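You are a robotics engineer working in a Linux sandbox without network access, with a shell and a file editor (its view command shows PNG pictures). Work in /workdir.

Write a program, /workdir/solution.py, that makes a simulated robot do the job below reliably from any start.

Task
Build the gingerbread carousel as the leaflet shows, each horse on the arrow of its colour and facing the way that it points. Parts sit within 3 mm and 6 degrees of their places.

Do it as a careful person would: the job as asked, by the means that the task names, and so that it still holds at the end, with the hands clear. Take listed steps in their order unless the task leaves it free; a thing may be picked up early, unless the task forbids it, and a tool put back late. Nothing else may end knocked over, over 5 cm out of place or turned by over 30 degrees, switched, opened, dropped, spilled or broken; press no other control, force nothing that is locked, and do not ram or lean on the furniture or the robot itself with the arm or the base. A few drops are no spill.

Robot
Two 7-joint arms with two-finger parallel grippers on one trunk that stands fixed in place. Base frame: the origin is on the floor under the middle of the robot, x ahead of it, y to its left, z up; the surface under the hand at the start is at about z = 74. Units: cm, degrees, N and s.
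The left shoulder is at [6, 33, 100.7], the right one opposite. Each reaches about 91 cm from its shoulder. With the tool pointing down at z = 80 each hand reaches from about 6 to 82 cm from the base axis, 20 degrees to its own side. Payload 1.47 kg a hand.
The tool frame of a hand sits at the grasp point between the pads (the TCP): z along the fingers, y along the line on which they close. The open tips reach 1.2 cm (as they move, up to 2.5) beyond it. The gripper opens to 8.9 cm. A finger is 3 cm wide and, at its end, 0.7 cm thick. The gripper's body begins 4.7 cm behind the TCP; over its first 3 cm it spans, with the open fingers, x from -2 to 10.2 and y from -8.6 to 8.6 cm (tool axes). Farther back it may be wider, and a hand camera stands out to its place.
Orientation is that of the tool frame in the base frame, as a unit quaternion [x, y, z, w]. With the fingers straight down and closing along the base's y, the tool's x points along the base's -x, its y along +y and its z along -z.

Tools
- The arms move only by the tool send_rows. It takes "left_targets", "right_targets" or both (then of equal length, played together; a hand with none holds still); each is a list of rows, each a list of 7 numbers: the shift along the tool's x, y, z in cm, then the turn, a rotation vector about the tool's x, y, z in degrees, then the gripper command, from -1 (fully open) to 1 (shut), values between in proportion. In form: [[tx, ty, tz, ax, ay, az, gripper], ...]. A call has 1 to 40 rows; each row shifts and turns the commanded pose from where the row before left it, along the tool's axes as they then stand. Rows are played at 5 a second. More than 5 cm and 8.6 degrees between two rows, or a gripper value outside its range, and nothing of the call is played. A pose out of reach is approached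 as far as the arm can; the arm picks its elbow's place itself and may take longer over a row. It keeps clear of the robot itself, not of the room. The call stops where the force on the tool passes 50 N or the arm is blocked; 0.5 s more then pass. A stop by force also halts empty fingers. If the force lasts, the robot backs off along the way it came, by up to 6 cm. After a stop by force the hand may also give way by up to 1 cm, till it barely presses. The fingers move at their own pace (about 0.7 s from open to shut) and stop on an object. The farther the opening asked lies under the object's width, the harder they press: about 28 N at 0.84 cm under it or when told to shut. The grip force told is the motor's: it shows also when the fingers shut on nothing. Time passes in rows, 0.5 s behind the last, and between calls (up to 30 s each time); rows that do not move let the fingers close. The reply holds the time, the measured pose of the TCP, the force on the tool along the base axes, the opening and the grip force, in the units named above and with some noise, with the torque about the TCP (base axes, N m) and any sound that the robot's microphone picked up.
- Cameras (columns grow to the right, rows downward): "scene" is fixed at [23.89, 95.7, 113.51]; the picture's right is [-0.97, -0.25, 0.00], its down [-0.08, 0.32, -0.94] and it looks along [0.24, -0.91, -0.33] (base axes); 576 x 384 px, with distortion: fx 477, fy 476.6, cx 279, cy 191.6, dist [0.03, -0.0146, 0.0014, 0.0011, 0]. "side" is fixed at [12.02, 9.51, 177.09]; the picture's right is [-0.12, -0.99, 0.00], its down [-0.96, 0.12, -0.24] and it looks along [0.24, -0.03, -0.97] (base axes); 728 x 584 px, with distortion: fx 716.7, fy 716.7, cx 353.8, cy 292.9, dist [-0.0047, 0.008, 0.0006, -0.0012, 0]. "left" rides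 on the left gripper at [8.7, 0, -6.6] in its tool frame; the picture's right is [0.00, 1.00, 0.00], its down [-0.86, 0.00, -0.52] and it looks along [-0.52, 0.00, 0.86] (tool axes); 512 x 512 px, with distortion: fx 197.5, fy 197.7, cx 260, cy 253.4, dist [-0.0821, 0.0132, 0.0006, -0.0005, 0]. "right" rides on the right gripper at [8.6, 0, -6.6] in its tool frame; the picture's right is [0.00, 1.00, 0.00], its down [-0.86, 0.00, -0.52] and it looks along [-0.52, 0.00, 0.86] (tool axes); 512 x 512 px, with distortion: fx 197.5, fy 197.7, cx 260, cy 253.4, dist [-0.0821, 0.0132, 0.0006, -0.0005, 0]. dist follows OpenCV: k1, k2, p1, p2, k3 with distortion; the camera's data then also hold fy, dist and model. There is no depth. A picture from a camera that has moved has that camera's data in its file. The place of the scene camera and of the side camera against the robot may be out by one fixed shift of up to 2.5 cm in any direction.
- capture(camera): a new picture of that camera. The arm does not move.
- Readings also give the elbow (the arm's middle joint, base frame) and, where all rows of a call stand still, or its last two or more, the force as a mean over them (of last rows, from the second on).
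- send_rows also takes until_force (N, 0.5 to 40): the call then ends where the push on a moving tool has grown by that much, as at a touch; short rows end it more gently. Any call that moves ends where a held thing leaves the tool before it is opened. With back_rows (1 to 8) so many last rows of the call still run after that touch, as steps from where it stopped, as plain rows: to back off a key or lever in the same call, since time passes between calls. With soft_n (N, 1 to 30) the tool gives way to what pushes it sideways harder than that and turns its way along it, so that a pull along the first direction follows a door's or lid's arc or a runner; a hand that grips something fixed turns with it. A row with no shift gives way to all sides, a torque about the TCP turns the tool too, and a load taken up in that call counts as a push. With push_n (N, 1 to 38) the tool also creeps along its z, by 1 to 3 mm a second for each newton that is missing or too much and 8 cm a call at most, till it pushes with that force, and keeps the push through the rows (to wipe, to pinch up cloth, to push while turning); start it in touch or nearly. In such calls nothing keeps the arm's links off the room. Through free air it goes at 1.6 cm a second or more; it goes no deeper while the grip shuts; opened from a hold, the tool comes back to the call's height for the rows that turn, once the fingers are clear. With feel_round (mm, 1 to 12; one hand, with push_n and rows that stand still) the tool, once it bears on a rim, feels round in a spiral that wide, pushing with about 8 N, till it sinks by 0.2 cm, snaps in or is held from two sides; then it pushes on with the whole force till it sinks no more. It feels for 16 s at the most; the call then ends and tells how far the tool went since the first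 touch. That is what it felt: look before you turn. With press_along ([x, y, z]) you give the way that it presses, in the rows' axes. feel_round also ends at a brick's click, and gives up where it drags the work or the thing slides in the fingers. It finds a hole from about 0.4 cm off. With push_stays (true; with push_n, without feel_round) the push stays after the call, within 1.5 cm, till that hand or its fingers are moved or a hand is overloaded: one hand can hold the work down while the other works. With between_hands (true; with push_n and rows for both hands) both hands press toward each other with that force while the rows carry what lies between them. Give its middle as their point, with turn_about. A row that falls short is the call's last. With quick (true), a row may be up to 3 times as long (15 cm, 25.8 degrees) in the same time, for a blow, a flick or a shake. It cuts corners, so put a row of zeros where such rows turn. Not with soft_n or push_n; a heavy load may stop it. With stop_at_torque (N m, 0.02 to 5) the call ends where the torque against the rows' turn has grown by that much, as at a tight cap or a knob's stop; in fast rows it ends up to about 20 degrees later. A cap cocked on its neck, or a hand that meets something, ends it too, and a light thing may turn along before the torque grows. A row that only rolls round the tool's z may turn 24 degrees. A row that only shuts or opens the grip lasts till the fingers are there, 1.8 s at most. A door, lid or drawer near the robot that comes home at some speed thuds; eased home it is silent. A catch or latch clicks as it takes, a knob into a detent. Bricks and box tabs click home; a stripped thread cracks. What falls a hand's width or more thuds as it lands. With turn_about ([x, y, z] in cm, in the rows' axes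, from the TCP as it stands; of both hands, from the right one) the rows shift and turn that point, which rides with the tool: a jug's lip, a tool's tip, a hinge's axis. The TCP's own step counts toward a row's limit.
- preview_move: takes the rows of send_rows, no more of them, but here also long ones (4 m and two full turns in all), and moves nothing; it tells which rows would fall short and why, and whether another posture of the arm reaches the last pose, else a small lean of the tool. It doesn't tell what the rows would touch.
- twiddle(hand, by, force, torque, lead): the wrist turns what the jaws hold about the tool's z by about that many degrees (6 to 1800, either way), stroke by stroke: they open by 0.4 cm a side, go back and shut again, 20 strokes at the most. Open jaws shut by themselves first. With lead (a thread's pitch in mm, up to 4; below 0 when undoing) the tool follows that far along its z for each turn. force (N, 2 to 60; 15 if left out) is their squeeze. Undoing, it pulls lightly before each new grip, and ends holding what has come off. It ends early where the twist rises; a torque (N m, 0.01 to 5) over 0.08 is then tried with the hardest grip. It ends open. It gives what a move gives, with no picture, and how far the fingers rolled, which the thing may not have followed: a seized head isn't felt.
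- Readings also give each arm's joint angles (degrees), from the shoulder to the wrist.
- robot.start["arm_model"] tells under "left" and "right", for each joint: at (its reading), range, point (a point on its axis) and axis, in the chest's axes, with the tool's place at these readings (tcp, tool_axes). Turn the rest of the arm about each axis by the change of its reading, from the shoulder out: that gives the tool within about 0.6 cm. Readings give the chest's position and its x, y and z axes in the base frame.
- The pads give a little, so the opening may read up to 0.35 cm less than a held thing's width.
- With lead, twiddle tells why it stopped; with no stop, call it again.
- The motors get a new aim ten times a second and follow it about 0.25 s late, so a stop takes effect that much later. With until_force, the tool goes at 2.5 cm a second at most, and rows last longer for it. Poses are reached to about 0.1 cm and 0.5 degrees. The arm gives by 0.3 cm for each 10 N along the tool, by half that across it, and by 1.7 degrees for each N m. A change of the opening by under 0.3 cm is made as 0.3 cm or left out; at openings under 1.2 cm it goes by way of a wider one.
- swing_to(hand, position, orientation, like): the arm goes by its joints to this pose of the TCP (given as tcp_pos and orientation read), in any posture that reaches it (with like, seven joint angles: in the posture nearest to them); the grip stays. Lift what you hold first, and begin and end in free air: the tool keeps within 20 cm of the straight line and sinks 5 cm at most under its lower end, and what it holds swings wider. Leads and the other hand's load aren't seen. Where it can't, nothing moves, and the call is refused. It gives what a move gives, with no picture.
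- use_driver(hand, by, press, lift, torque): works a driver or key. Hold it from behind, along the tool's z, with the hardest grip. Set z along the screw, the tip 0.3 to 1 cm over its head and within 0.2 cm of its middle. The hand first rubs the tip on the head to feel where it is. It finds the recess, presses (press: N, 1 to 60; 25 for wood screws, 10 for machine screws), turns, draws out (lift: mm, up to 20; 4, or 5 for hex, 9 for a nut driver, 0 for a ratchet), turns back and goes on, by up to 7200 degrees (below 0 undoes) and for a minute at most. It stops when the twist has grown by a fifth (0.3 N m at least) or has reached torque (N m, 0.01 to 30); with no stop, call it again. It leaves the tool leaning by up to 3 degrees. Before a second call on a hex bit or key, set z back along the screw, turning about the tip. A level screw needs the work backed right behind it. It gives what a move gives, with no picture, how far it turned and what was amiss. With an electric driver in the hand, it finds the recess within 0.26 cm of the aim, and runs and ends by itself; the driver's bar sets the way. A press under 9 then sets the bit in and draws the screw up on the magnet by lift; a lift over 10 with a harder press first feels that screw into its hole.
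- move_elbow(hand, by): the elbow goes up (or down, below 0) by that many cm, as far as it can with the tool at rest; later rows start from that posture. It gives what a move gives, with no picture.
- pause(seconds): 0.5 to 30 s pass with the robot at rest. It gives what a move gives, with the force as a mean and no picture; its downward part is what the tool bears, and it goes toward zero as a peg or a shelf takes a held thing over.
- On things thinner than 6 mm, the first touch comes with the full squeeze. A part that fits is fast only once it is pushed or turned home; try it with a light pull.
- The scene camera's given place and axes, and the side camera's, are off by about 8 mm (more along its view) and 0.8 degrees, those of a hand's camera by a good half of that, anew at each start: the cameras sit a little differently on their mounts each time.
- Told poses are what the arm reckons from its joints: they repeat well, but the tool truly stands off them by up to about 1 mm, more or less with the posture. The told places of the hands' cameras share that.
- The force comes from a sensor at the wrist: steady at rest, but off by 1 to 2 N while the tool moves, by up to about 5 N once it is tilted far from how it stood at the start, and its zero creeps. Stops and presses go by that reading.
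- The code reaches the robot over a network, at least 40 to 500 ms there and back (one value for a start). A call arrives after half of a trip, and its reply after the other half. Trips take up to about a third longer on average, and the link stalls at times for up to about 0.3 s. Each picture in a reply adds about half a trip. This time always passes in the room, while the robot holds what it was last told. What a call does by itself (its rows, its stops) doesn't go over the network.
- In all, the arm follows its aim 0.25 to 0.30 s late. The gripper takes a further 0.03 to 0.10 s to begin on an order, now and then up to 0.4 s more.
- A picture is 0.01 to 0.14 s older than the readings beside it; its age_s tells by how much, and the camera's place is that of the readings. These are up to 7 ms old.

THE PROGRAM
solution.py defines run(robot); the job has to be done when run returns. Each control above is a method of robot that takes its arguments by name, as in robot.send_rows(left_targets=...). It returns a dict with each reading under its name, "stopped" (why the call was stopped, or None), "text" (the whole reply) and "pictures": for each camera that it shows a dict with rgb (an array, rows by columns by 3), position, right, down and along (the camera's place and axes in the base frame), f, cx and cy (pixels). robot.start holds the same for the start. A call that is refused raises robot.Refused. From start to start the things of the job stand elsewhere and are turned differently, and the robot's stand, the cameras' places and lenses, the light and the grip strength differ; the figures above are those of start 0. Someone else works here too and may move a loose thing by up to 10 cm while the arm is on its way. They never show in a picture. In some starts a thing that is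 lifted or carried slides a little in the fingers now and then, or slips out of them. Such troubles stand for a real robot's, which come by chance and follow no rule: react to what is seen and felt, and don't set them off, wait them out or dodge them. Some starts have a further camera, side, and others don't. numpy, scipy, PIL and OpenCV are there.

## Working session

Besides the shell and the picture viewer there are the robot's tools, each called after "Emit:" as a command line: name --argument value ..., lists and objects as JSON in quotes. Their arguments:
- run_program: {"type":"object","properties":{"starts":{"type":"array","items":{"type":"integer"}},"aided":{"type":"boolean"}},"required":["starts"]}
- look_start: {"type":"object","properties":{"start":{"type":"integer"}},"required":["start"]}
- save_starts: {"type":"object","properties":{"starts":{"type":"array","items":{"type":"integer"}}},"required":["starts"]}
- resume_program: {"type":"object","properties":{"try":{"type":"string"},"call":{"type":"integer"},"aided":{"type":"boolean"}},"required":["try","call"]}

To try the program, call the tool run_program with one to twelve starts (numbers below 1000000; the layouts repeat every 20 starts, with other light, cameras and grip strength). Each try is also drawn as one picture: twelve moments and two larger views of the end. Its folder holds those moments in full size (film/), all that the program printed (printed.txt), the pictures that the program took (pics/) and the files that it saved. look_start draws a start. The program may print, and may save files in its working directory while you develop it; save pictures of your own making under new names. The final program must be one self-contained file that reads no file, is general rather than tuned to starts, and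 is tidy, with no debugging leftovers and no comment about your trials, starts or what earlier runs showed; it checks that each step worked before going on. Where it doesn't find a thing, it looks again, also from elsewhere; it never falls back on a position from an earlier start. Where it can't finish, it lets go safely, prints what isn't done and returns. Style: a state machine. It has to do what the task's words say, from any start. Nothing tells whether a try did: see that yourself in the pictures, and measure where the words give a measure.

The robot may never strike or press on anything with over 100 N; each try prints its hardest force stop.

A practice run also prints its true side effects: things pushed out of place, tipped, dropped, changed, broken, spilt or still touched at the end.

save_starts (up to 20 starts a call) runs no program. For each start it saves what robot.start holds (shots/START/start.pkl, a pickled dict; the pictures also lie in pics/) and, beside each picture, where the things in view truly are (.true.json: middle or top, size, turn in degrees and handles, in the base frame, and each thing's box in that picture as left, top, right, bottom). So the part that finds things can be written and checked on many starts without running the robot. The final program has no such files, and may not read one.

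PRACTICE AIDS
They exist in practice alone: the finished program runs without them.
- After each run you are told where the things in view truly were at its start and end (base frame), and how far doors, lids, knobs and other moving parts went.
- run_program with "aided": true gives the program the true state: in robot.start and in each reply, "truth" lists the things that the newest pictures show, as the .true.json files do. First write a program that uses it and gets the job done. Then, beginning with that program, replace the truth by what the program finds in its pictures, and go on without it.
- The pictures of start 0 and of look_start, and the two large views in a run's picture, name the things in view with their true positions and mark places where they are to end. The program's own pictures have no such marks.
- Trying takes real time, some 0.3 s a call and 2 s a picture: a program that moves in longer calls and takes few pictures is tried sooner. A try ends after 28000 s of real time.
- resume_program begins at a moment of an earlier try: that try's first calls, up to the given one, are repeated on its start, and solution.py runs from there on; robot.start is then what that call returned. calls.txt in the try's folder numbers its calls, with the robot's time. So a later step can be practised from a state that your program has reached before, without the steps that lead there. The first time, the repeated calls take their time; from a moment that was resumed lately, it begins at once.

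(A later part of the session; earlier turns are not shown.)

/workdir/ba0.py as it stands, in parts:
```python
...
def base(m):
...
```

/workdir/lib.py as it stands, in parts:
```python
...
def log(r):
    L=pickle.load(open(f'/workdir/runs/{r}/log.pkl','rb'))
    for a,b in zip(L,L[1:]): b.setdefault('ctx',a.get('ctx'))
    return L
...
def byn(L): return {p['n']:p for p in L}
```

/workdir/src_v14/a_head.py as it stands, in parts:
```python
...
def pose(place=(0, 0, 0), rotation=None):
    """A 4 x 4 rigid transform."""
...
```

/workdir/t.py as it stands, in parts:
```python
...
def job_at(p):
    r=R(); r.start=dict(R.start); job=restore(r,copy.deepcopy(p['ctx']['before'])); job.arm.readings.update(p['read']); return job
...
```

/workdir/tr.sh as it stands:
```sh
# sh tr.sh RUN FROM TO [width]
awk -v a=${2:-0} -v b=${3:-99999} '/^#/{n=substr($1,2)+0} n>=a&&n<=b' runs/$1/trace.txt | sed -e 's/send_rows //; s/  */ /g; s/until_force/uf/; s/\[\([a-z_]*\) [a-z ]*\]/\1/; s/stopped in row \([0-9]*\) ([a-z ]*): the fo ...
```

```bash
cd /workdir; sed -n 461,910p src/e_job.py
```

```text
        if part.pose is None:
            return self.search
        part.tries += 1
        if part.tries > 10:
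            raise Mishap(f'the {part.kind.name} could not be taken to its seat')
        if part.pose[2, 2] < np.cos(np.radians(55 if part.kind.name == 'roof' else 22)):
            return self.plan_righting
        best = None
        for lean in (0, 10, 20, 30):
            cost, *plan = min(self.plans(lean), key=lambda plan: plan[0])
            if best is None or cost < best[0] - 2:
                best = cost, *plan, lean
            if best[0] < 12:
                break
        cost, arm, self.pick_yaw, self.place_yaw, self.lean = best
        if cost > 40:
            raise Mishap(f'there is no room to grip the {part.kind.name}')
        self.use(arm)
        self.jaws = part.kind.jaws
        return self.approach

    def approach(self):
        """Measures the part with the camera straight above it, and again with the fingers just over it."""
        arm, part, kind = self.arm, self.part, self.part.kind
        self.travel(pointing_down(part.pose[:3, 3], self.pick_yaw) @ pose(CAMERA * [-0.8, 0, 0]))
        arm.asked, views, others = self.jaws.clear, [arm.look()], self.shapes(but=part)
        seen = self.refine(views[0], part)
        if seen is None:
            self.miss_part()
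            self.spot(views)
            return self.choose
        self.pick_yaw += wrap(yaw_of(seen) - yaw_of(part.pose))
        over = shifted(kind.grip_pose(seen, self.pick_yaw, self.lean), seen[:3, 2] * (kind.height + 3.6 - kind.hold))
        part.pose = seen
        arm.move((at_height(over, max(over[2, 3], self.free_height() - 4)), 2.5), (over, 2))
        views.append(arm.look())
        if Fit(views[1:], kind.model, seen, slack(0.15, 0.02), others).support < 0.4:
            if part.tries > 2:
                self.miss_part()
            return self.choose
        part.pose = Fit(views, kind.fine, with_spin(views[1:], kind, seen, others), slack(0.2, 0.06, yaw=8), others).pose
        self.pick = kind.grip_pose(part.pose, self.pick_yaw, self.lean)
        return self.take

    def miss_part(self):
        """The part isn't as it was seen. If that keeps happening, it may no longer stand upright on its level."""
        part = self.part
        if part.tries > 2 or part.last is not None:
            part.last = part.pose[:3, 3]
        part.pose = None

    def close_on_part(self):
        """Goes down to the grip and shuts the jaws. False if something is in the way or nothing is there."""
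        arm, part = self.arm, self.part
        reached = arm.lower(self.pick, 0.5 if part.last is None else 0.2, 4 if part.last is None else 3)
        if not reached and arm.tool[2, 3] < self.pick[2, 3] + 0.6:
            reached = arm.move((raised(arm.aim, 0.2), 0.2))
        if not (reached and arm.pinch(self.jaws)):
            arm.grip(self.jaws.clear)
            if part.tries > 1:
                self.miss_part()
            return False
        self.grasp = inverse(arm.tool) @ part.pose
        between_pads = apply(inverse(self.grasp), (0, 0, 1.5)) * [0, 0, 1]
        self.grasp[1, 3] -= apply(self.grasp, between_pads)[1]
        part.pose = None
        return True

    def take(self):
        return self.carry if self.close_on_part() else self.choose

    def holds(self):
        return self.arm.squeeze > 0.6

    def over_seat(self, height):
        """The tool's pose that holds the part at this height over the mouth of its seat."""
        tool = pointing_down((0, 0, 0), self.place_yaw, self.lean)
        mouth = raised(self.base @ self.part.seat, self.part.kind.sinks + height)
        return shifted(tool, (mouth - tool @ self.grasp)[:3, 3])

    def carry(self):
        """Lifts the part and takes it to where the camera sees its seat, with room under it for a slide in the fingers."""
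        arm, kind = self.arm, self.part.kind
        start, goal = arm.aim, self.over_seat(2.5)
        if kind.name == 'roof':
            goal = raised(goal @ pose((-12, 0, 0)), 3)
        points, way = self.obstacles(), goal[:2, 3] - start[:2, 3]
        along = np.clip((points[:, :2] - start[:2, 3]) @ way / (way @ way + 0.01), 0, 1)
        aside = np.linalg.norm(points[:, :2] - start[:2, 3] - along[:, None] * way, axis=1)
        axis = (arm.tool @ self.grasp)[:3, 2]
        hangs = max(kind.hold + 1.5, kind.height + 2 if kind.racked else 0) + kind.radius * np.hypot(*axis[:2])
        height = max(points[aside < kind.radius + 3.5, 2].max(initial=0) + hangs, goal[2, 3], start[2, 3] + kind.racked + 2,
                     points[aside < 13, 2].max(initial=0) - 1 + min(abs(self.lean), 30) / 8)
        drawn = shifted(start, (axis if axis[2] > 0.55 else np.array([0, 0, 1])) * (kind.sinks + 0.4))
        first, last = at_height(drawn, height), at_height(goal, height)
        arm.move((drawn, 0.5), (first, 2), *arm.level_way(first, last, 2))
        if self.holds():
            arm.lower(goal, 0.5, 3)
        self.misses, self.aside = 0, np.zeros(2)
        return self.line_up

    # ---- seating a part

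    def measure_grasp(self, view, others=()):
        """Measures how the part sits in the fingers: it may have slid along its axis or pivoted between the pads."""
        kind = self.part.kind
        squeezed = view.tool @ np.diag([1, self.arm.opening / kind.jaws.widest if kind.soft else 1, 1, 1])
        pivot = view.tool @ pose((0, 0, 1.2)) @ turn('y', np.degrees(np.arctan2(-self.grasp[0, 2], -self.grasp[2, 2])))
        guess, sway = squeezed @ self.grasp, kind.sway if self.jaws is kind.jaws else 14

        def fit_near(T, sideways):
            return Fit([view], kind.fine, T, (sideways, 0.05, 0.3, 0.4, 2 if sway else 0.5, 1.5), others, pivot)

        def search(slide, aside, pitch):
            changes = lattice(span(aside, 0.1), [0], span(0.5, 0.1), [0], span(sway, pitch), [0])
            return best_pose([view], kind.fine, shifted(guess, slide * pivot[:3, 2]), changes, others, pivot)

        slides = np.arange(-0.5 if self.part.last is None else -1.5, min(kind.height - kind.tips, 4.2), 1.0)
        guesses = sorted((search(slide, 0, 1) for slide in slides), key=lambda entry: -entry[1])
        moved = max((fit_near(T, 0.06) for T, _ in guesses[:2]), key=lambda fit: fit.met)
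        kept = Fit([view], kind.fine, guess, (0.05, 0.05, 0.04, 0.4, 0.5, 1.5), others, pivot)
        fit = moved if moved.met > 1.08 * kept.met + 3 else kept
        if fit.support < 0.45:
            moved = fit_near(max((search(slide, 1.5, 3) for slide in slides), key=lambda entry: entry[1])[0], 0.3)
            fit = moved if moved.support > 0.5 else fit
        grasp = inverse(squeezed) @ fit.pose
        self.grasp = pose(grasp[:3, 3], Rotation.from_matrix(grasp[:3, :3]))
        view.others.append((kind.model, fit.pose))
        return fit.support

    def still_held(self, view):
        """Whether the part is in the fingers, by their force or else by the view."""
        before = self.grasp
        support = self.measure_grasp(view)
        return self.holds() or (support > 0.5 and np.linalg.norm((self.grasp - before)[:3, 3]) < 0.7)

    def line_up(self):
        """Measures the held part and its seat in one picture."""
        arm = self.arm
        view = arm.look()
        if not self.still_held(view):
            return self.lost
        self.seat = self.seat_in(view)
        if self.seat is None:
            self.misses += 1
            if self.misses > 3:
                raise Mishap('the carousel was not found')
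            arm.move((arm.within_reach(raised(arm.aim, 3)), 1.5))
            return self.line_up
        if apart(self.entry(), arm.aim) > 1 or self.miss()[2] < 1:
            height = arm.aim[2, 3] + max(0, 1.5 - self.miss()[2])
            arm.move((at_height(arm.aim, height), 0.5), (at_height(self.entry(), height), 1.5))
        self.misses = 0
        return self.enter

    def entry(self):
        """The tool's pose that holds the part upright at the mouth of its seat."""
        kind, yaw = self.part.kind, yaw_of(self.arm.tool @ self.grasp)
        if kind.symmetry:
            yaw += (yaw_of(self.seat) - yaw + kind.symmetry / 2) % kind.symmetry - kind.symmetry / 2
        return upright(self.seat[:3, 3] + (0, 0, kind.sinks), yaw) @ inverse(self.grasp)

    def miss(self):
        """Where the held part's origin is, from the middle of its seat's mouth."""
        return (self.arm.tool @ self.grasp)[:3, 3] - self.seat[:3, 3] - (0, 0, self.part.kind.sinks)

    def enter(self):
        """Lowers the part a little way into its seat, and looks whether the rim has held it back or tipped it."""
        arm, kind = self.arm, self.part.kind
        target = np.append(self.aside, 0.3)
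        start = shifted(self.entry(), target)
        if self.misses:
            arm.move((raised(start, 0.9), 0.5))
        free = arm.lower(raised(start, 0.2), 0.35, 2.5)
        for gain in (0.8, 0.8, 0.5, 0.3):
            free = free and arm.lower(shifted(arm.aim, (target - self.miss()) * [gain, gain, 1]), 0.12, 2.5)
            if np.linalg.norm((target - self.miss())[:2]) < 0.055:
                break
        free = free and arm.lower(raised(arm.aim, -0.6 - self.miss()[2]), 0.07, 2.5)
        seen = self.measure_grasp(arm.look(), [(self.base_model[:1], self.base)] + self.shapes()) > 0.45
        tilt = tilt_of(arm.tool @ self.grasp)
        if seen and free and tilt < 6.5 and self.miss()[2] + kind.mate * np.sin(np.radians(tilt)) < -0.28:
            return self.sink
        if seen and self.miss()[2] < 0.3 - kind.sinks:
            return self.release
        return self.back_out

    def back_out(self):
        """Lifts the part off the rim. The next try aims toward the side that was held up, or else a little further round."""
        arm, axis = self.arm, (self.arm.tool @ self.grasp)[:3, 2]
        self.misses += 1
        if self.misses > 12:
            raise Mishap(f'the {self.part.kind.name} would not go into its seat')
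        if np.linalg.norm(axis[:2]) > 0.08:
            self.aside = 0.5 * self.aside - 0.08 * unit(axis[:2])
        else:
            self.aside = apply(turn('z', 137.5 * self.misses), (0.11 + 0.012 * self.misses, 0, 0))[:2]
        arm.move((raised(arm.aim, 1.2 - min(0, self.miss()[2])), 0.5))
        return self.enter if self.holds() or self.still_held(arm.look()) else self.lost

    def sink(self):
        arm, kind = self.arm, self.part.kind
        room = lowest_tip(arm.tool, arm.opening) - self.seat[2, 3] - kind.floor - 0.1
        arm.lower(raised(arm.aim, -min(self.miss()[2] + kind.sinks - 0.05, room)), 0.1, 2.5)
        return self.release

    def let_go(self):
        """Opens the jaws and lifts them off the part."""
        arm, part = self.arm, self.part
        T = arm.tool @ self.grasp
        if not part.kind.symmetry:
            part.seat = upright(part.seat[:3, 3], yaw_of(T) - yaw_of(self.base))
        arm.grip(self.jaws.clear)
        arm.move((at_height(arm.aim, max(apply(T, part.kind.points)[:, 2].max() + 4, arm.aim[2, 3] + 2)), 1.2))
        self.grasp = None
        return T

    def release(self):
        self.let_go()
        self.part.placed = True
        return self.check

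    def check(self):
        part = self.part
        if self.is_seated(self.arm.look()):
            return self.choose
        part.placed, part.last = False, (self.base @ part.seat)[:3, 3]
        return self.search

    # ---- a part that has strayed

    def lost(self):
        print(f'The {self.part.kind.name} has left the fingers.')
        self.part.last = self.let_go()[:3, 3]
        return self.search

    def search(self):
        """Looks for the part round the place where it last was, and then all over the table."""
        part, views = self.part, []
        if part.last is not None:
            below = np.append(part.last[:2], self.base[2, 3])
            views = self.views_round(below, self.free_height() - below[2])
            if apart(pose(below), self.base @ part.seat) < 4 and sum(map(self.is_seated, views)) > 1:
                part.placed = True
                return self.choose
            part.pose = self.hunt(views)
        for turn_of_hand in (0, 90, -90):
            for arm in sorted(self.arms, key=lambda arm: arm is not self.arm):
                if part.pose is None:
                    self.use(arm)
                    views += self.overview(turn_of_hand)
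                    self.spot(views[-2:])
                    if part.pose is not None:
                        return self.choose
            if part.pose is None:
                part.pose = self.hunt(views)
            if part.pose is not None:
                return self.inspect
        raise Mishap(f'the {part.kind.name} was not found')

    def inspect(self):
        """Measures a strayed part from close by."""
        part, kind = self.part, self.part.kind
        points = apply(part.pose, kind.points)
        part.last = middle = (points.min(0) + points.max(0)) / 2
        views = self.views_round(middle, points[:, 2].max() - middle[2] + 6)
        T = self.hunt(views, middle)
        if T is None:
            part.pose, part.tries = None, part.tries + 2
            if part.tries > 10:
                raise Mishap(f'the {kind.name} could not be measured')
            return self.search
        others = [(self.base_model[:1], self.base)] + self.shapes(but=part)
        middle = pose((0, 0, kind.height / 2))
        T = with_spin(views, kind, T, others)
        if kind.name == 'stick':
            T = with_ends(views, T, others)
        T = Fit(views, kind.fine, T, slack(0.2, 0.2, 3, 8), others, T @ middle).pose
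        part.pose = levelled(T @ middle, (1, 2) if kind.flat else (2,), min(5, 25 / kind.height)) @ inverse(middle)
        return self.choose

    def fallen_grips(self, T, points):
        """The grips on the present part as it lies at T, cheapest first."""
        kind, grips = self.part.kind, []
        by_edges = kind.flat and abs(T[2, 0]) < abs(T[2, 1])
        across = (T @ turn('y', -kind.slant))[:3, 0 if by_edges else 1]
        ahead = unit(np.cross(across, (0, 0, 1)) if kind.flat else T[:3, 2] * [1, 1, 0])
        ahead *= np.sign(ahead @ T[:3, 2])
        tilt = np.degrees(np.arctan2(ahead @ T[:3, 2], T[2, 2]))
        jaws, under = kind.edge_jaws if by_edges else kind.jaws, min(kind.girth - 0.12 + 0.8 * abs(T[2, 2]), 1.1)
        for waist, side, lean in lattice(kind.waists, (1, -1), (-55, -35, -20, 0, 20, 35)):
            tool = corner_grip(apply(T, (0, 0, waist)) - (0, 0, under), np.degrees(np.arctan2(*(side * ahead)[1::-1])), lean, jaws)
            back = np.clip(lean - side * tilt, *LEANS)
            back = back if abs(lean - side * tilt - back) <= (kind.rights or 3) else None
            extra = abs(lean) / 60 + (8 if back is None else abs(back) / 60)
            if apply(inverse(tool) @ T, kind.points)[:, 2].min() > PALM:
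                grips += [Grip(self.cost(arm, tool, jaws, points) + extra, arm, T, tool, jaws, back) for arm in self.arms]
        return sorted(grips, key=lambda grip: grip.cost)

    def resting(self, tool, grasp, place):
        """The tool, shifted so that the part in it comes to rest over a place on the board."""
        points = apply(tool @ grasp, self.part.kind.points)
        lowest = min(points[:, 2].min(), lowest_tip(tool, 1) - 0.12)
        return shifted(tool, place - (*(points.min(0) + points.max(0))[:2] / 2, lowest))

    def set_downs(self, grip, points):
        """Where a grip on a fallen part may set it down, upright or else lying better: (cost, tool's pose)."""
        _, arm, T, tool, jaws, back = grip
        kind, grasp, options = self.part.kind, inverse(tool) @ T, []
        if back is not None and kind.rights is None:
            seats = [self.base @ self.part.seat @ turn('z', yaw) @ inverse(grasp) for yaw in (0, 180)]
            return [(self.cost(arm, seat, jaws, points), seat) for seat in seats]
        places, things = apply(self.board, BOARD_PLACES), self.obstacles(but=self.part)
        room = np.array([np.min(np.linalg.norm(things[:, :2] - place[:2], axis=1) - 0.3 * np.minimum(things[:, 2] - place[2], 13))
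                         for place in places])
        reach = np.linalg.norm(places[:, :2] - arm.shoulder[:2, 3], axis=1)
        worth = np.minimum(room, 5) - np.maximum(abs(reach - 45) - 8, 0) / 5 - np.linalg.norm(places - tool[:3, 3], axis=1) / 40
        for _ in range(5):
            place = places[worth.argmax()]
            worth[np.linalg.norm(places - place, axis=1) < 6] = -np.inf
            for yaw in range(0, 360, 30):
                put = self.resting(pointing_down(place, yaw, pitch_of(tool) if back is None else back), grasp, place)
                lying = apply(put @ grasp, np.linspace((0, 0, 0), (0, 0, kind.height), 5))
                gap = np.linalg.norm(things[:, None, :2] - lying[:, :2], axis=2).min() - kind.radius
                cost = self.cost(arm, put, jaws, points) + 8 * max(0, 2 - gap)
                if back is None:
                    cost += 2 * self.fallen_grips(put @ grasp, points)[0].cost if cost < 15 else 20
                options.append((cost, put))
        return options

    def plan_righting(self):
        """Chooses a grip on a fallen part and the place to set it down."""
        part, points, best, least = self.part, self.surroundings(), None, 55
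        grips = self.fallen_grips(part.pose, points)
        if part.kind.name == 'stick' and tilt_of(part.pose) > 70:
            grips = sorted(grips + self.fallen_grips(part.pose @ part.kind.flip, points), key=lambda grip: grip.cost)
        for grip in [grip for grip in grips if grip.cost < 32 and grip.arm.reaches(grip.tool)][:5]:
            if grip.cost < least:
                options = sorted(self.set_downs(grip, points), key=lambda option: option[0])
                cost, put = next((option for option in options[:6] if grip.arm.reaches(option[1])), (np.inf, None))
                if grip.cost + cost < least:
                    best, least, self.put = grip, grip.cost + cost, put
        if best is None or part.kind.name == 'roof':
            return self.put_off
        _, arm, part.pose, self.pick, self.jaws, self.lean = best
        self.use(arm)
        return self.pick_up

    def put_off(self):
        """Lets the other parts of the same step go first, since they may be what is in the way."""
        part = self.part
        others = [other for other in self.parts if other.kind.height == part.kind.height and other.last is None and not other.placed]
        if not others:
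            raise Mishap(f'the {part.kind.name} lies where it cannot be picked up')
        self.parts.remove(part)
        self.parts.insert(self.parts.index(others[-1]) + 1, part)
        part.last, part.pose = apply(part.pose, (0, 0, part.kind.height / 2)), None
        return self.choose

    def pick_up(self):
        arm, part, kind = self.arm, self.part, self.part.kind
        self.travel(self.pick)
        arm.asked = self.jaws.clear
        over = raised(self.pick, apply(part.pose, kind.points)[:, 2].max() + 0.8 - lowest_tip(self.pick, arm.asked))
        arm.move((at_height(over, max(over[2, 3], self.free_height() - 4)), 2.5), (over, 1.5))
        part.last = self.pick[:3, 3]
        if not self.close_on_part():
            part.pose = None
            return self.search
        arm.move((raised(arm.aim, 1), 0.3), (raised(arm.aim, 3), 1))
        if not self.holds():
            return self.lost
        view = arm.look()
        fit = Fit([view], kind.fine, view.tool @ self.grasp, (0.1, 0.1, 0.1, 3, 2, 3), pivot=view.tool @ pose((0, 0, 2)))
        if fit.support > 0.5:
            self.grasp = inverse(view.tool) @ fit.pose
        self.place_yaw = yaw_of(self.put)
        return self.carry if self.lean is not None and kind.rights is None else self.set_down

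    def set_down(self):
        """Turns the part that was picked up and puts it on a free place of the board."""
        arm, part, kind = self.arm, self.part, self.part.kind
        height = self.free_height() + max(0, self.put[2, 3] - self.board[2, 3] - BOARD - 3.3)
        arm.move((arm.within_reach(at_height(arm.aim, height)), 2))
        arm.swing(arm.within_reach(at_height(self.put, height)))
        arm.move((at_height(self.put, height - 4), 2), (raised(self.put, 3), 1.5))
        if not self.holds():
            return self.lost
        self.measure_grasp(arm.look())
        T = arm.tool @ self.grasp
        tool = levelled(T, (2,), 12 + kind.slant) @ inverse(self.grasp) if self.lean is not None else arm.aim
        put = self.resting(tool, self.grasp, np.append(apply(T, kind.points).mean(0)[:2], self.board[2, 3] + BOARD))
        arm.move((raised(put, 1), 0.7))
        arm.lower(put, 0.1, 2.5)
        T = self.let_go()
        part.last = T[:3, 3]
        if self.lean is None:
            part.pose = T
            return self.inspect
        part.pose = upright((*T[:2, 3], self.board[2, 3] + BOARD), yaw_of(T))
        return self.choose

    # ---- the end

    def finish(self):
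        for arm in self.arms:
            self.park(arm)

    def give_up(self):
        """Lays a held part down where it was taken, and takes the hands away."""
        print('Not done:', ', '.join(part.kind.name for part in self.parts if not part.placed) or 'the carousel')
        arm = self.arm
        if self.grasp is not None:
            first, last = (at_height(T, self.free_height() + self.part.kind.hold - 3) for T in (arm.aim, self.pick))
            arm.move((raised(arm.aim, 2), 0.5), (first, 2), *arm.level_way(first, last, 2))
            arm.lower(self.pick, 0.4, 3)
            self.let_go()
        return self.finish if self.base is not None else None


def list_parts(colours):
    """The parts in the leaflet's order."""
    seats = [(horse_kind(colour), raised(slot, -1.6)) for colour, slot in zip(colours, SLOTS)]
    seats += [(KINDS['column'], pose((0, 0, -1.6)))] + [(KINDS['stick'], raised(HOLES[k], -1.6)) for k in (1, 2, 0, 3, 4)]
    seats += [(KINDS['roof'], pose((0, 0, 8.0)))] + [(KINDS['gumdrop'], raised(hole, 8.85)) for hole in HOLES]
    seats += [(KINDS['cone'], pose((0, 0, 8.85))), (KINDS['star'], upright((0, 0, 12.85), 90))]
    return [Part(kind, seat) for kind, seat in seats]


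def calibration_stations(arm, base):
    """Poses of the tool from which its camera sees the base from different sides and distances."""
    inward, heading, stations = unit((arm.shoulder - base)[:3, 3] * [1, 1, 0]), arm.heading(base), []
    for yaw, pitch, roll, back, height in ((120, 0, 0, 6, 26.6), (50, 0, 25, 6, 26.6), (0, -12, 0, 12, 29.6),
                                           (-50, 0, -25, 6, 26.6), (-160, 25, 0, 0, 26.6)):
        tool = pointing_down((0, 0, 0), heading + arm.sign * yaw, pitch, -arm.sign * roll)
        sight = apply(tool, (-0.25, 0, 0.97))
        stations.append(shifted(tool, base[:3, 3] + sight * height / sight[2] - apply(tool, CAMERA) + back * inward))
    return stations + [pointing_down(base[:3, 3] + (0, 0, 8), heading + arm.sign * yaw) @ pose((-2, 0, 0)) for yaw in (-110, 50)]


def run(robot):
    Job(robot).run()
```

```bash
cd /workdir; sh tr.sh 044_start102 438 460 230; ls runs/044_start102/pics | head -0; cat lib.py; cat t.py
```

```text
#439 t1331.3 plan_righting left 6 [55.77, 1.18, 95.86] e(0.03 0.10 -0.02) F[0.2, 0.7, -0.9] o1.96 g0.0 
#440 t1335.8 plan_righting swing_to left 0 [34.96, 58.76, 108.37] e(-20.78 57.68 12.49) F[0.1, 0.6, -1.2] o1.96 g0.1 
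== plan_righting green horse -> pick_up n 440 cpu 1.1 right pick [55.928 -0.705 78.255] y-80 p35 put [ 42.332 -18.709 79.894] y-30 p-55 -54.99999986970336
#441 t1338.7 pick_up swing_to right 0 [55.96, -0.64, 95.82] e(20.90 32.69 -12.55) F[-0.3, 0.3, -0.3] o6.48 g0.0 
#442 t1342.3 pick_up right 12 [55.99, -0.64, 79.47] e(0.01 0.00 -0.02) F[-0.3, 0.0, -0.1] o6.48 g0.0 
#443 t1344.9 pick_up right 8 {'uf': 3} [55.98, -0.62, 78.05] e(-0.00 0.02 -0.07) F[-0.7, 0.1, 0.4] o6.48 g0.0 
#444 t1346.4 pick_up right 1 [55.99, -0.63, 78.08] e(0.01 0.01 -0.04) F[-0.8, 0.0, 0.8] o5.2 g0.4 
#445 t1348.3 pick_up right 2 [55.98, -0.64, 78.08] e(-0.00 0.00 -0.04) F[-0.9, 0.0, 0.8] o5.2 g2.3 
#446 t1350.8 pick_up right 7 [56.0, -0.66, 81.07] e(0.02 -0.02 -0.05) F[-0.4, 0.0, 0.3] o5.2 g2.0 
 fit horse sup 0.65 n 172 [ 0.003 0.012 0.077 -0.54 1.247 0.153 0.007] rel [ 5.921 -9.395 0.305] yaw 21.4 tilt 88.9
== pick_up green horse -> set_down n 447 cpu 0.3 
#448 t1354.6 set_down right 9 [56.01, -0.59, 96.99] e(0.03 0.05 0.03) F[-0.5, -0.2, 0.1] o5.2 g1.4 
#449 t1357.6 set_down swing_to right 0 [42.35, -18.67, 97.0] e(-13.63 -18.03 0.04) F[-1.3, -1.0, 1.3] o5.2 g1.7 
#450 t1360.9 set_down right 10 [43.96, -17.12, 86.82] e(1.57 1.53 4.06) F[-1.0, -0.9, 6.0] o5.2 g1.4 stopped in row 9 (right hand): the force on the tool passed its limit at 81 
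 fit horse sup 0.79 n 158 [-0.079 0.144 -0.527 -0.116 -0.49 0.298 0.029] rel [ -3.558 -31.549 3.8 ] yaw 59.4 tilt 12.8
 fit horse sup 0.60 n 162 [ 0.014 0.059 -0.15 0.04 -1.166 0.098 0.035] rel [ -3.478 -31.48 3.302] yaw 59.7 tilt 12.7
 fit horse sup 0.83 n 167 [-0.142 0.164 0.029 0.33 0.292 0.094 -0.007] rel [ -3.6 -31.506 4.136] yaw 59.6 tilt 12.4
#452 t1364.1 set_down right 10 [44.81, -16.54, 86.58] e(0.85 0.51 5.90) F[-1.1, -1.6, 2.0] o5.2 g1.7 stopped in row 5 (right hand): the force on the tool passed its limit at 68 
#453 t1367.9 set_down right 40 {'uf': 2.5} [44.72, -16.53, 85.57] e(0.76 0.52 5.89) F[-1.1, -1.0, 1.9] o5.2 g2.5 STOP14 
#454 t1369.5 set_down right 40 {'uf': 2.5} [44.7, -16.61, 85.58] e(0.74 0.44 5.90) F[-1.3, -1.1, 2.3] o5.2 g2.3 STOP3 
#455 t1370.9 set_down right 1 [44.68, -16.58, 85.58] e(-0.02 0.03 0.00) F[-1.3, -1.3, 1.5] o6.48 g0.1 
#456 t1373.1 set_down right 6 [44.63, -16.55, 91.07] e(-0.07 0.06 0.07) F[-1.3, -0.8, 1.5] o6.48 g0.0 
== set_down green horse -> choose n 456 cpu 0.6 mid [ 46.169 -18.087 78.504] axis [0. 0. 1.] y [-0.865 0.501 0. ]
== choose green horse -> approach n 456 cpu 0.0 green horse right 60 54 lean 0
#457 t1374.8 approach right 3 [44.61, -16.54, 95.95] e(-0.09 0.07 0.08) F[-1.1, -1.3, 1.5] o6.48 g0.1 
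#458 t1379.3 approach swing_to right 0 [42.79, -24.03, 95.86] e(-1.91 -7.42 -0.01) F[-0.9, -0.9, 0.3] o6.48 g0.1 
 fit horse sup 0.24 n 60 [ 0.287 -0.115 -0. 0. 0. 3.698 -0.003] rel [ -2.354 -30.475 -3. ] yaw 63.2 tilt 0.0
 fit horse sup 0.11 n 57 [-0.076 -0.02 -0. 0. 0. 2.723 -0.001] rel [ -2.932 -31.255 -3. ] yaw 56.2 tilt 0.0
 fit stick sup 0.34 n 28 [ 0.277 -0.08 0. 0. 0. 0.031 -0.012] rel [ -0.892 -30.97 -1.6 ] yaw -0.4 tilt 0.0
== approach green horse -> choose n 459 cpu 1.2 
== choose green horse -> search n 459 cpu 0.0 
#460 t1385.9 search swing_to right 0 [46.24, -18.0, 95.9] e(3.50 6.05 0.03) F[-1.1, -0.5, -0.1] o6.48 g0.0 
import glob,pickle,sys,time
for _f in sorted(glob.glob('/workdir/src/*.py')): exec(compile(open(_f).read(),_f,'exec'))
from util import save,up,grid,load,truth
np.set_printoptions(precision=3,suppress=True,linewidth=200)
def log(r):
    L=pickle.load(open(f'/workdir/runs/{r}/log.pkl','rb'))
    for a,b in zip(L,L[1:]): b.setdefault('ctx',a.get('ctx'))
    return L
def show(fit,k=4,i=0,pad=14,size=None):
    c=fit.contours[i]; uv=c.view.project(apply(fit.pose,c.points))
    if not len(uv): return np.zeros((10,10,3),np.uint8)
    lo=np.maximum(uv.min(0)-pad,0).astype(int); hi=(uv.max(0)+pad).astype(int)
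    if size: k=size/(hi-lo).max()
    im=up(c.view.rgb[lo[1]:hi[1],lo[0]:hi[0]].clip(0,255).astype(np.uint8),k)
    e=c.errors(fit.pose)
    for p,w,ee in zip(uv,c.weight,e):
        q=((p-lo+.5)*k-.5)
        cv2.circle(im,(int(round(q[0])),int(round(q[1]))),1,(0,255,0) if w>.2 and abs(ee)<.7 else (0,0,255) if w<=.2 else (255,0,255),-1)
    return im
def flat(view,T,w,h,res):
    u=(np.arange(int(w/res))-int(w/res)//2)*res; v=(np.arange(int(h/res))-int(h/res)//2)*res
    P=apply(T,np.stack(np.broadcast_arrays(u[None,:],-v[:,None],0*u[None,:]),-1))
    uv=view.project(P).astype(np.float32)
    return cv2.remap(view.rgb,uv[...,0],uv[...,1],cv2.INTER_CUBIC).clip(0,255).astype(np.uint8)
def view_of(p):
    c=p['cam']; m=p['ctx']['mounts'][c]; v=View(p,m[0],m[1],m[2]); rd=p['read']
    v.tool=pose(rd[c+'_tcp_pos']+m[3],Rotation.from_quat(rd[c+'_orientation'])); v.others=[(hand_model(rd[c+'_opening']),v.tool)]; v.open_rows=307; return v
def drawn(p,names=None,size=420,pad=16,whole=False):
    v=view_of(p); fs=[f for f in p.get('fits',[]) if (names is None or f['name'] in names) and len(f['uv'])]
    if fs and not whole:
        uv=np.vstack([f['uv'] for f in fs]); lo=np.maximum(uv.min(0)-pad,0).astype(int); hi=np.minimum(uv.max(0)+pad,512).astype(int)
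    else: lo,hi=np.array([0,0]),np.array([512,420])
    k=size/(hi-lo).max(); im=up((255*(v.rgb[lo[1]:hi[1],lo[0]:hi[0]]/240).clip(0,1)**.8).astype(np.uint8),k)
    for f in fs:
        for q,w,e in zip(f['uv'],f['w'],f['e']):
            q=(q-lo+.5)*k-.5; cv2.circle(im,(int(round(q[0])),int(round(q[1]))),1,(0,255,0) if w>.2 and abs(e)<.9 else (0,0,255) if w<=.2 else (255,0,255),-1)
    cv2.putText(im,f"{p['n']} {p['tag'][:14]}",(2,12),0,.45,(255,255,0)); return im
def byn(L): return {p['n']:p for p in L}
from lib import *
import copy,tracemalloc
exec(open('devrun.py').read())
class R: 
    start=pickle.load(open('shots/4/start.pkl','rb')); Refused=Exception
def job_at(p):
    r=R(); r.start=dict(R.start); job=restore(r,copy.deepcopy(p['ctx']['before'])); job.arm.readings.update(p['read']); return job
import lib
def groups(r,name):
    """runs of pictures taken by one search/inspect state"""
    out=[]
    for p in log(r):
        if p['tag'] in('search '+name,'inspect '+name):
            k=(p['tag'],p['ctx']['before']['n'])
            if not out or out[-1][0]!=k: out.append((k,[]))
            out[-1][1].append(p)
    return out
```

```bash
cd /workdir; sed -n 1,360p src/c_vision.py
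```

```text
# ------------------------------------------------------------------------------------ vision

# Hue (middle, half width) and the least and greatest saturation of each colour.
COLOURS = {
    'brown': (22, 8, 0.52, 1.1), 'tan': (35, 6, 0.49, 0.8), 'wafer': (34, 6, 0.25, 0.8), 'yellow': (52, 12, 0.40, 1.1),
    'green': (125, 35, 0.27, 1.1), 'blue': (213, 25, 0.30, 1.1), 'purple': (275, 28, 0.25, 1.1),
    'pink': (333, 20, 0.25, 0.66), 'red': (0, 13, 0.40, 1.1), 'rosy': (0, 13, 0.17, 1.1), 'white': (0, 360, -1, 0.25),
}
LOOKALIKES = {'rosy': ('candy', 'pink', 'purple', 'blue'), 'pink': ('candy', 'pink'), 'wafer': ('tan',)}


def ramp(values, width):
    return np.clip(0.5 + values / width, 0, 1)


def colour_cast(rgb):
    """The tint that the camera gives to white, from the palest of the picture's bright places."""
    pixels = cv2.resize(rgb[:300], None, fx=0.25, fy=0.25, interpolation=cv2.INTER_AREA).reshape(-1, 3) + 1
    value = pixels.max(1)
    pixels = pixels[(value >= min(np.percentile(value, 40), 200)) & (value < 255)]
    paleness = pixels.min(1) / pixels.max(1)
    pixels = pixels[paleness >= np.percentile(paleness, 75)]
    return np.median(pixels / pixels.mean(1, keepdims=True), axis=0)


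class View:
    """One picture. mount is the camera's true pose against the one that the robot tells."""

    def __init__(self, picture, mount=np.eye(4), offset=(0, 0, 0), cast=None):
        axes = np.c_[picture['right'], picture['down'], picture['along']]
        self.told = pose(np.add(picture['position'], offset), Rotation.from_matrix(axes))
        self.pose = self.told @ mount
        self.focal = np.array([picture['f'], picture.get('fy', picture['f'])])
        self.middle = np.array([picture['cx'], picture['cy']])
        self.distortion = picture.get('dist', np.zeros(5))
        rgb = np.asarray(picture['rgb'], np.float32)
        self.cast = colour_cast(rgb) if cast is None else cast
        self.rgb = (rgb / self.cast * 215 / np.percentile(rgb.max(2), 88)).astype(np.float32)
        self.masks, self.others, self.open_rows = {}, [], len(self.rgb)

    @property
    def eye(self):
        return self.pose[:3, 3]

    def project(self, points):
        local = (points - self.eye) @ self.pose[:3, :3]
        x, y = np.moveaxis(local[..., :2] / np.maximum(local[..., 2:], 1e-3), -1, 0)
        k1, k2, p1, p2, k3 = self.distortion
        r = np.minimum(x * x + y * y, 5.0)
        gain = 1 + r * (k1 + r * (k2 + r * k3))
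        bent = np.stack([x * gain + 2 * p1 * x * y + p2 * (r + 2 * x * x),
                         y * gain + 2 * p2 * x * y + p1 * (r + 2 * y * y)], -1)
        return bent * self.focal + self.middle

    def shows(self, pixels, margin=4):
        return np.all((pixels > margin) & (pixels < np.array(self.rgb.shape[1::-1]) - 1 - margin), -1)

    def mask(self, colour):
        """How well each pixel has the colour, from 0 to 1."""
        if colour not in self.masks:
            hsv = cv2.cvtColor(cv2.GaussianBlur(self.rgb, (0, 0), 0.6) / 255, cv2.COLOR_RGB2HSV)
            hue, saturation, value = np.moveaxis(hsv, -1, 0)
            if colour == 'dark':
                mask = ramp(0.27 - value, 0.2)
            elif colour == 'striped':
                red, green, blue = np.moveaxis(cv2.GaussianBlur(self.rgb, (0, 0), 1.2) + 25, -1, 0)
                mask = ramp(np.log(red * blue / green ** 2) - 0.06, 0.08) * ramp(red / blue - 1.05, 0.1) * ramp(25 - abs(wrap(hue)), 10)
            elif colour == 'candy':
                mask = np.maximum(self.mask('red'), self.mask('white'))
            else:
                middle, half, least, most = COLOURS[colour]
                mask = (ramp(half - abs(wrap(hue - middle)), 0.5 * half) * ramp(saturation - least, 0.12)
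                        * ramp(most - saturation, 0.12) * ramp(value - (0.25 if colour == 'white' else 0.08), 0.08))
            self.masks[colour] = mask.astype(np.float32)
        return self.masks[colour]

    def match(self, colours, pixels):
        """How well pixels[i] (any shape) have colours[i]; 0.5 where the colour is None."""
        result = np.full(pixels.shape[:-1], 0.5)
        for colour in set(colours) - {None}:
            rows = colours == colour
            result[rows] = sample(self.mask(colour), pixels[rows])
        return result


def sample(image, pixels):
    return map_coordinates(image, [pixels[..., 1], pixels[..., 0]], order=1)


def first_hit(model, eye, rays):
    """For each ray, the index of the first piece of the model that it meets (-1: none), and how far."""
    ranges = np.array([piece.ranges(eye, rays) for piece in model] + [np.full(len(rays), 1e6)])
    index = ranges.argmin(0)
    return np.where(index == len(model), -1, index), ranges.min(0)


def in_sight(view, points, others):
    """Which points the view sees past its own hand and these other (model, pose) pairs."""
    seen = np.ones(len(points), bool)
    for model, T in [*others, *view.others]:
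        eye, local = apply(inverse(T), view.eye), apply(inverse(T), points)
        seen &= first_hit(model, eye, unit(local - eye))[1] > np.linalg.norm(local - eye, axis=1) - 0.3
    return seen


class Contour:
    """The edges of a model that a view should show, in the model's frame.

    others lists further (model, pose) pairs that may stand in the way.
    """

    def __init__(self, view, model, T, others=(), spacing=1.5):
        eye = apply(inverse(T), view.eye)
        self.view, self.pixel = view, np.linalg.norm(eye - model[0].centre) / view.focal[0]
        lines = [(i, *piece.outline(eye, spacing * self.pixel)) for i, piece in enumerate(model) if not piece.mute]
        owner = np.concatenate([np.full(len(points), i) for i, points, _ in lines])
        points, outward = (np.vstack([line[k] for line in lines]) for k in (1, 2))
        colours = np.array([piece.colour for piece in model] + ['none'], object)
        depth = np.linalg.norm(points - eye, axis=1)
        inner, _ = first_hit(model, eye, unit(points - 0.7 * self.pixel * outward - eye))
        keep = (inner == owner) & view.shows(view.project(apply(T, points)))
        probes = unit(points + 0.7 * self.pixel * outward - eye)
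        outer, outer_depth = first_hit(model, eye, probes)
        keep &= (colours[outer] != colours[owner]) & (outer_depth > depth - 1.0)
        for side in (-2, 2):
            keep &= in_sight(view, apply(T, points + side * self.pixel * outward), others)
        self.points, self.outward, self.colours = points[keep], outward[keep], colours[owner][keep]

    def contrast(self, poses, margin=1.5):
        """For each pose, the sum over the edges of how much more of their colour lies inside than outside."""
        sides = self.points[:, None] + np.array([-1, 1])[:, None] * margin * self.pixel * self.outward[:, None]
        scores = []
        for batch in np.array_split(poses, len(poses) // 50 + 1):
            world = np.moveaxis(sides.reshape(-1, 3) @ batch[:, :3, :3].swapaxes(1, 2) + batch[:, None, :3, 3], 0, 1)
            match = self.view.match(self.colours, self.view.project(world).reshape(len(sides), 2, len(batch), 2))
            scores.append((match[:, 0] - match[:, 1]).sum(0))
        return np.concatenate(scores)

    def seek(self, T, reach):
        """Finds the picture's edge near each point, within reach pixels along the normal."""
        view = self.view
        start = view.project(apply(T, self.points))
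        tangent = np.cross(self.outward, unit(self.points - apply(inverse(T), view.eye)))
        along = unit(view.project(apply(T, self.points + 0.01 * tangent)) - start)
        self.normal = along[:, ::-1] * [1, -1]
        self.normal *= np.sign(np.sum(self.normal * (view.project(apply(T, self.points + 0.01 * self.outward)) - start), 1))[:, None]
        offsets = span(reach + 2, 0.25)
        line = start[:, None] + offsets[:, None] * self.normal[:, None]
        strip = line[:, :, None] + np.array([-0.8, 0, 0.8])[:, None] * along[:, None, None]
        rgb = np.stack([sample(view.rgb[..., c], strip) for c in range(3)], -1)
        across = gaussian_filter1d(rgb.mean(2), 2.4, axis=1, order=1, mode='nearest') * 4
        sideways = gaussian_filter1d(rgb[:, :, 2] - rgb[:, :, 0], 2.4, axis=1, mode='nearest') / 1.6
        strength = np.linalg.norm(across, axis=2)
        match = view.match(self.colours, line)
        merit = (strength - np.linalg.norm(sideways, axis=2))[:, 6:-6]
        merit *= (0.3 + match[:, :-12]) * (1.3 - match[:, 12:]) * np.exp(-0.5 * (offsets[6:-6] / (reach + 0.5)) ** 2)
        before, peak, after = strength[:, 5:-7], strength[:, 6:-6], strength[:, 7:-5]
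        merit *= (peak >= before) & (peak >= after)
        best = np.arange(len(merit)), merit.argmax(1)
        a, b, c = before[best], peak[best], after[best]
        offset = offsets[6:-6][best[1]] + 0.25 * np.clip((a - c) / (2 * (a - 2 * b + c) - 1e-9), -1, 1)
        self.found = start + offset[:, None] * self.normal
        self.weight = np.clip(merit[best] / 8, 0, 1) * (b > 3)

    def errors(self, T):
        return np.sum((self.view.project(apply(T, self.points)) - self.found) * self.normal, 1)


class Fit:
    """A pose of a model, refined till its edges lie on those of the views.

    slack says how far (cm, degrees) the real pose may lie from the guess, along and about the axes of
    pivot (the model's own if left out); 0 holds a freedom fixed. met is the number of the
    model's edge points that were met, and support their share.
    """
    NOISE, SWELL = 0.6, 0.04    # the scatter of edges (pixels), and how much too fat or thin (cm) a model may be

    def __init__(self, views, model, guess, slack, others=(), pivot=None, reaches=(3, 2, 1.5)):
        pivot = guess if pivot is None else pivot
        slack, change, rest = np.r_[slack, self.SWELL], np.zeros(7), inverse(pivot) @ guess
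        free = np.flatnonzero(slack)
        for reach in reaches:
            contours = [Contour(view, model, pivot @ step(change[:6]) @ rest, others) for view in views]
            for contour in contours:
                contour.seek(pivot @ step(change[:6]) @ rest, reach)
            weight = np.concatenate([contour.weight for contour in contours])

            def errors(x):
                return np.concatenate([contour.errors(pivot @ step(x[:6]) @ rest) + x[6] / contour.pixel for contour in contours])

            for scale in (reach / 2, reach / 3, reach / 4, reach / 4):
                error = errors(change)
                slope = np.array([errors(change + 0.01 * np.eye(7)[k]) - error for k in free]).T / 0.01
                trust = weight / (1 + (error / scale) ** 2) / self.NOISE ** 2
                information = slope.T @ (slope * trust[:, None]) + np.diag(slack[free] ** -2)
                change[free] -= np.linalg.solve(information, slope.T @ (trust * error) + change[free] / slack[free] ** 2)
        self.pose, self.change, self.contours, self.count = pivot @ step(change[:6]) @ rest, change, contours, len(weight)
        self.spread = np.linalg.inv(information)[:-1, :-1]
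        self.met = float(np.sum(np.sqrt(weight) * (abs(errors(change)) < 0.8)))
        self.support = self.met / max(self.count, 12)


def best_pose(views, model, guess, changes, others=(), pivot=None, margin=1.5):
    """Of the changes to guess, the one whose outline best parts the model's colours, and its score (1 at most)."""
    pivot = guess if pivot is None else pivot
    moves = np.tile(np.eye(4), (len(changes), 1, 1))
    moves[:, :3, :3], moves[:, :3, 3] = Rotation.from_rotvec(changes[:, 3:], degrees=True).as_matrix(), changes[:, :3]
    poses = pivot @ moves @ inverse(pivot) @ guess
    contours = [Contour(view, model, guess, others, spacing=2.5) for view in views]
    scores = sum(contour.contrast(poses, margin) for contour in contours)
    return poses[scores.argmax()], float(scores.max() / max(10, sum(len(contour.points) for contour in contours)))


def level_changes(reach, pitch, yaws=(0,)):
    return lattice(span(reach, pitch), span(reach, pitch), [0], [0], [0], yaws)


GRID_X, GRID_Y = np.arange(12, 80, 0.4), np.arange(-70, 70, 0.4)


def likely_places(views, marks, height, spacing):
    """Places on the table, best first, where the views show a thing's marks.

    A mark is (colour, height over the thing's origin, radius of a ring, share of it in that colour);
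    a share below 0 counts against the place.
    """
    total, seen = 0, 0
    for view in views:
        score, inside = 0, True
        for colour, z, radius, share in marks:
            pixels = view.project(lattice(GRID_X, GRID_Y, [height + z])).reshape(len(GRID_X), len(GRID_Y), 2)
            ring = abs(np.hypot(*np.meshgrid(*[span(radius + 0.8, 0.4)] * 2)) - radius) < 0.25 + 0.11 * radius
            score += np.minimum(cv2.filter2D(sample(view.mask(colour), pixels), -1, ring / ring.sum()) / share, 1.5)
            inside &= view.shows(pixels) & (pixels[..., 1] < view.open_rows)
        total, seen = total + inside * np.minimum(score / sum(mark[3] > 0 for mark in marks), 1.2), seen + inside
    score = cv2.GaussianBlur(total / (seen + 0.3), (0, 0), 0.7)
    places = []
    while score.max() > 0.25 and len(places) < 14:
        i, j = np.unravel_index(score.argmax(), score.shape)
        places.append(np.array([GRID_X[i], GRID_Y[j], height]))
        score[np.hypot(GRID_X[:, None] - GRID_X[i], GRID_Y - GRID_Y[j]) < spacing] = 0
    return places


class Clue:
    """Where a view shows some colours, apart from the known (model, pose) pairs. The first colour is the telling one."""

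    def __init__(self, view, colours, known):
        taken, self.level = np.zeros((2, *view.rgb.shape[:2]), np.float32)
        pieces = [(piece.colour, apply(T, piece.points)) for model, T in known for piece in model]
        for colour, points in sorted(pieces, key=lambda piece: piece[1][:, 2].mean()):
            ahead = points[unit(points - view.eye) @ view.pose[:3, 2] > 0.2]
            if len(ahead):
                outline = cv2.convexHull(view.project(ahead).round().astype(np.int32))
                cv2.fillConvexPoly(self.level, outline, float(points[:, 2].mean()))
                cv2.fillConvexPoly(taken, outline, float(colour in LOOKALIKES.get(colours[0], colours[:1])))
        taken[int(view.open_rows):] = 1
        self.view, self.clear = view, 1 - cv2.dilate(taken, np.ones((5, 5)))
        self.masks = [view.mask(colour) * self.clear for colour in colours]
        if colours[0] == 'rosy':        # a stick's stripes are run together, and thin fringes dropped
            self.masks[0] = np.tanh(4 * cv2.GaussianBlur(cv2.medianBlur(self.masks[0], 3), (0, 0), 3.5))

    def at(self, image, points):
        """The image's values where the view shows these points; 0 if they are hidden or outside it."""
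        column, row = np.moveaxis(np.clip(self.view.project(points) + 1.5, 0, np.add(image.shape[::-1], 1)).astype(int), -1, 0)
        return np.pad(image, 1)[row, column] * (np.pad(self.level, 1)[row, column] < points[..., 2] + 0.5)


def blobs(clues, points, size):
    """Of the points, those at which two or more views agree on a patch of the telling colour of about this size, best first."""
    votes, seen = [], 0
    for clue in clues:
        width = size * clue.view.focal[0] / (clue.view.eye[2] - points[:, 2].min()) / 3
        patch = cv2.GaussianBlur(clue.masks[0], (0, 0), width) - cv2.GaussianBlur(clue.masks[0], (0, 0), 4 * width)
        votes.append(clue.at(np.sqrt(np.maximum(patch, 0)), points))
        seen += clue.at(clue.clear, points)
    score, places = (np.sum(votes, 0) - np.max(votes, 0)) / np.maximum(seen, 2), []
    while score.max() > 0.1 and len(places) < 5:
        places.append(points[score.argmax()])
        score[np.linalg.norm(points[:, :2] - places[-1][:2], axis=1) < 3] = 0
    return places


def tumbled_poses(clues, samples, place, floor):
    """Poses, best first, that put a thing's sample points (an array for each colour) where the views show their colours.

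    Many poses near the place climb side by side, so that rival poses survive. The view that agrees best counts least.
    """
    random, middle = np.random.default_rng(0), samples[0].mean(0)
    images = [[cv2.GaussianBlur(mask + 0.4 * (1 - clue.clear), (0, 0), 1) - 0.4 for mask in clue.masks] for clue in clues]

    def score(turns, places):
        total = 0
        for k, group in enumerate(samples):
            points = np.einsum('nij,kj->nki', turns.as_matrix(), group - middle) + places[:, None]
            votes = np.sort([clue.at(image[k], points).mean(1) for clue, image in zip(clues, images)], axis=0)
            total += np.average(votes, 0, [1] * (len(votes) - 1) + [0.25]) / (1 + k)
            total -= 0.2 * np.maximum(floor - points[..., 2].min(1), 0)
        return total

    turns = Rotation.random(8000, random)
    places = place + random.normal(0, 0.4, (8000, 3)) - turns.apply(random.choice(samples[0] - middle, 8000)) * random.random((8000, 1))
    best = np.argsort(-score(turns, places))[:150]
    for width in np.geomspace(1, 0.06, 16):
        kept, noise = np.repeat(best, 12), random.normal(0, width, (len(best) * 12, 6))
        noise[::12] = 0
        turns, places = Rotation.from_rotvec(0.25 * noise[:, 3:]) * turns[kept], places[kept] + 0.6 * noise[:, :3]
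        scores = score(turns, places)
        best = 12 * np.arange(len(best)) + scores.reshape(-1, 12).argmax(1)
    return [pose(places[k], turns[k]) @ pose(-middle) for k in best[np.argsort(-scores[best])]]


def arrow_ring(view, place):
    """How far (cm) the arrows round a place are from an even ring, the base's pose, and their colours in order.

    The base's x axis runs through the first hole after the green arrow.
    """
    ground = lattice(span(10, 0.2), span(10, 0.2), [0])
    ground = place + ground[np.linalg.norm(ground, axis=1) < 10]
    weights = np.array([sample(view.mask(colour), view.project(ground)) > 0.7 for colour in ARROW_COLOURS])
    if weights.sum(1).min() < 40:
        return np.inf, None, None
    spots = np.array([np.median(ground[weight], axis=0) for weight in weights])
    centre = spots.mean(0)
    angles = np.degrees(np.arctan2(*(spots - centre).T[1::-1]))
    order = np.argsort((angles - angles[ARROW_COLOURS.index('green')] - 1) % 360)
    offsets = angles[order] - 72 * np.arange(5) - 40
    base = upright(centre, offsets[0] + wrap(offsets - offsets[0]).mean())
    misses = [np.linalg.norm(apply(base @ slot, (0.45, 0, 0)) - spot) for slot, spot in zip(SLOTS, spots[order])]
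    return np.mean(misses), base, [ARROW_COLOURS[k] for k in order]


def calibrate(views, base):
    """The camera's mount and the base's pose that explain where each view sees the base.

    Each view comes with the base's pose as fitted in that view alone.
    """
    def errors(x):
        mount, T = step(x[:6]), upright(x[6:9], x[9])
        rows = [x[:6] / [0.5, 0.5, 0.5, 0.5, 0.5, 0.5]]
        for view, fit in views:
            seen = view.told @ mount @ inverse(view.pose) @ fit.pose
            spread = fit.spread + np.diag([0.03] * 3 + [0.06] * 3) ** 2
            rows.append(np.linalg.solve(np.linalg.cholesky(spread), unstep(inverse(seen) @ T)))
        return np.concatenate(rows)

    result = least_squares(errors, np.r_[np.zeros(6), base[:3, 3], yaw_of(base)], loss='soft_l1', f_scale=2.0)
    return step(result.x[:6]), upright(result.x[6:9], result.x[9]), np.sqrt(np.mean(result.fun[6:] ** 2))
```

```bash
cd /workdir; cat > x1.py <<'E'
from lib import *
L=log('044_start102'); B=byn(L)
p=[p for p in L if p['n']>=440][0]
b=p['ctx']['before']
print(b.keys())
for q in b['parts']: print(q if isinstance(q,dict) else (q.kind.name if hasattr(q,'kind') else q)) if False else None
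import copy
from t import job_at
job=job_at(p)
for q in job.parts: print(q.kind.name,q.placed,None if q.pose is None else q.pose[:3,3],q.last)
print([(k.name,pl) for k,pl in job.racks]); print(job.base[:3,3])
E
python x1.py; ls runs/044_start102/ runs/044_start102/film | head -40; head -30 runs/044_start102/printed.txt | cut -c1-200
```

```text
dict_keys(['d', 'racks', 'edge', 'arms', 'parts', 'arm', 'parked', 'part', 'colours', 'readings', 'state', 'n'])
yellow horse True None None
purple horse True None None
pink horse True None None
blue horse True None None
green horse False [54.395  3.214 75.938] [55.736  1.012 75.847]
column False [33.977 29.009 75.487] None
stick False [ 37.32  -27.434  76.909] None
stick False None None
stick False None None
stick False None None
stick False None None
roof False [48.95  42.586 75.456] None
gumdrop False [31.858 12.495 75.502] None
gumdrop False [31.836 17.71  75.502] None
gumdrop False [31.859  7.328 75.503] None
gumdrop False [31.798 22.914 75.503] None
gumdrop False [31.898  2.124 75.508] None
cone False [32.768 38.538 75.508] None
star False [37.194 -4.437 76.91 ] None
[('yellow horse', array([ 51.608, -10.135,  76.099])), ('purple horse', array([ 51.687, -15.315,  76.098])), ('pink horse', array([ 51.669, -20.526,  76.099])), ('blue horse', array([51.63 , -4.973, 76.099])), ('green horse', array([ 51.767, -25.703,  76.097])), ('star', array([37.194, -4.437, 76.91 ])), ('stick', array([ 37.32 , -27.434,  76.909]))]
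[48.547 12.595 78.504]
runs/044_start102/:
calls.txt
film
film.png
log.pkl
pics
printed.txt
solution.py
states.pkl
trace.txt

runs/044_start102/film:
00_0s.png
01_51s.png
02_141s.png
03_226s.png
04_366s.png
05_637s.png
06_992s.png
07_1254s.png
08_1576s.png
09_1957s.png
10_2554s.png
11_3069s.png
The green horse has left the fingers.
The green horse has left the fingers.
The green horse has left the fingers.
Stopped: the green horse could not be taken to its seat
The stick has left the fingers.
Stopped: the stick could not be taken to its seat
Not done: stick, stick, stick, roof, gumdrop, gumdrop, gumdrop, gumdrop, gumdrop, cone, star
real 5697 s
```

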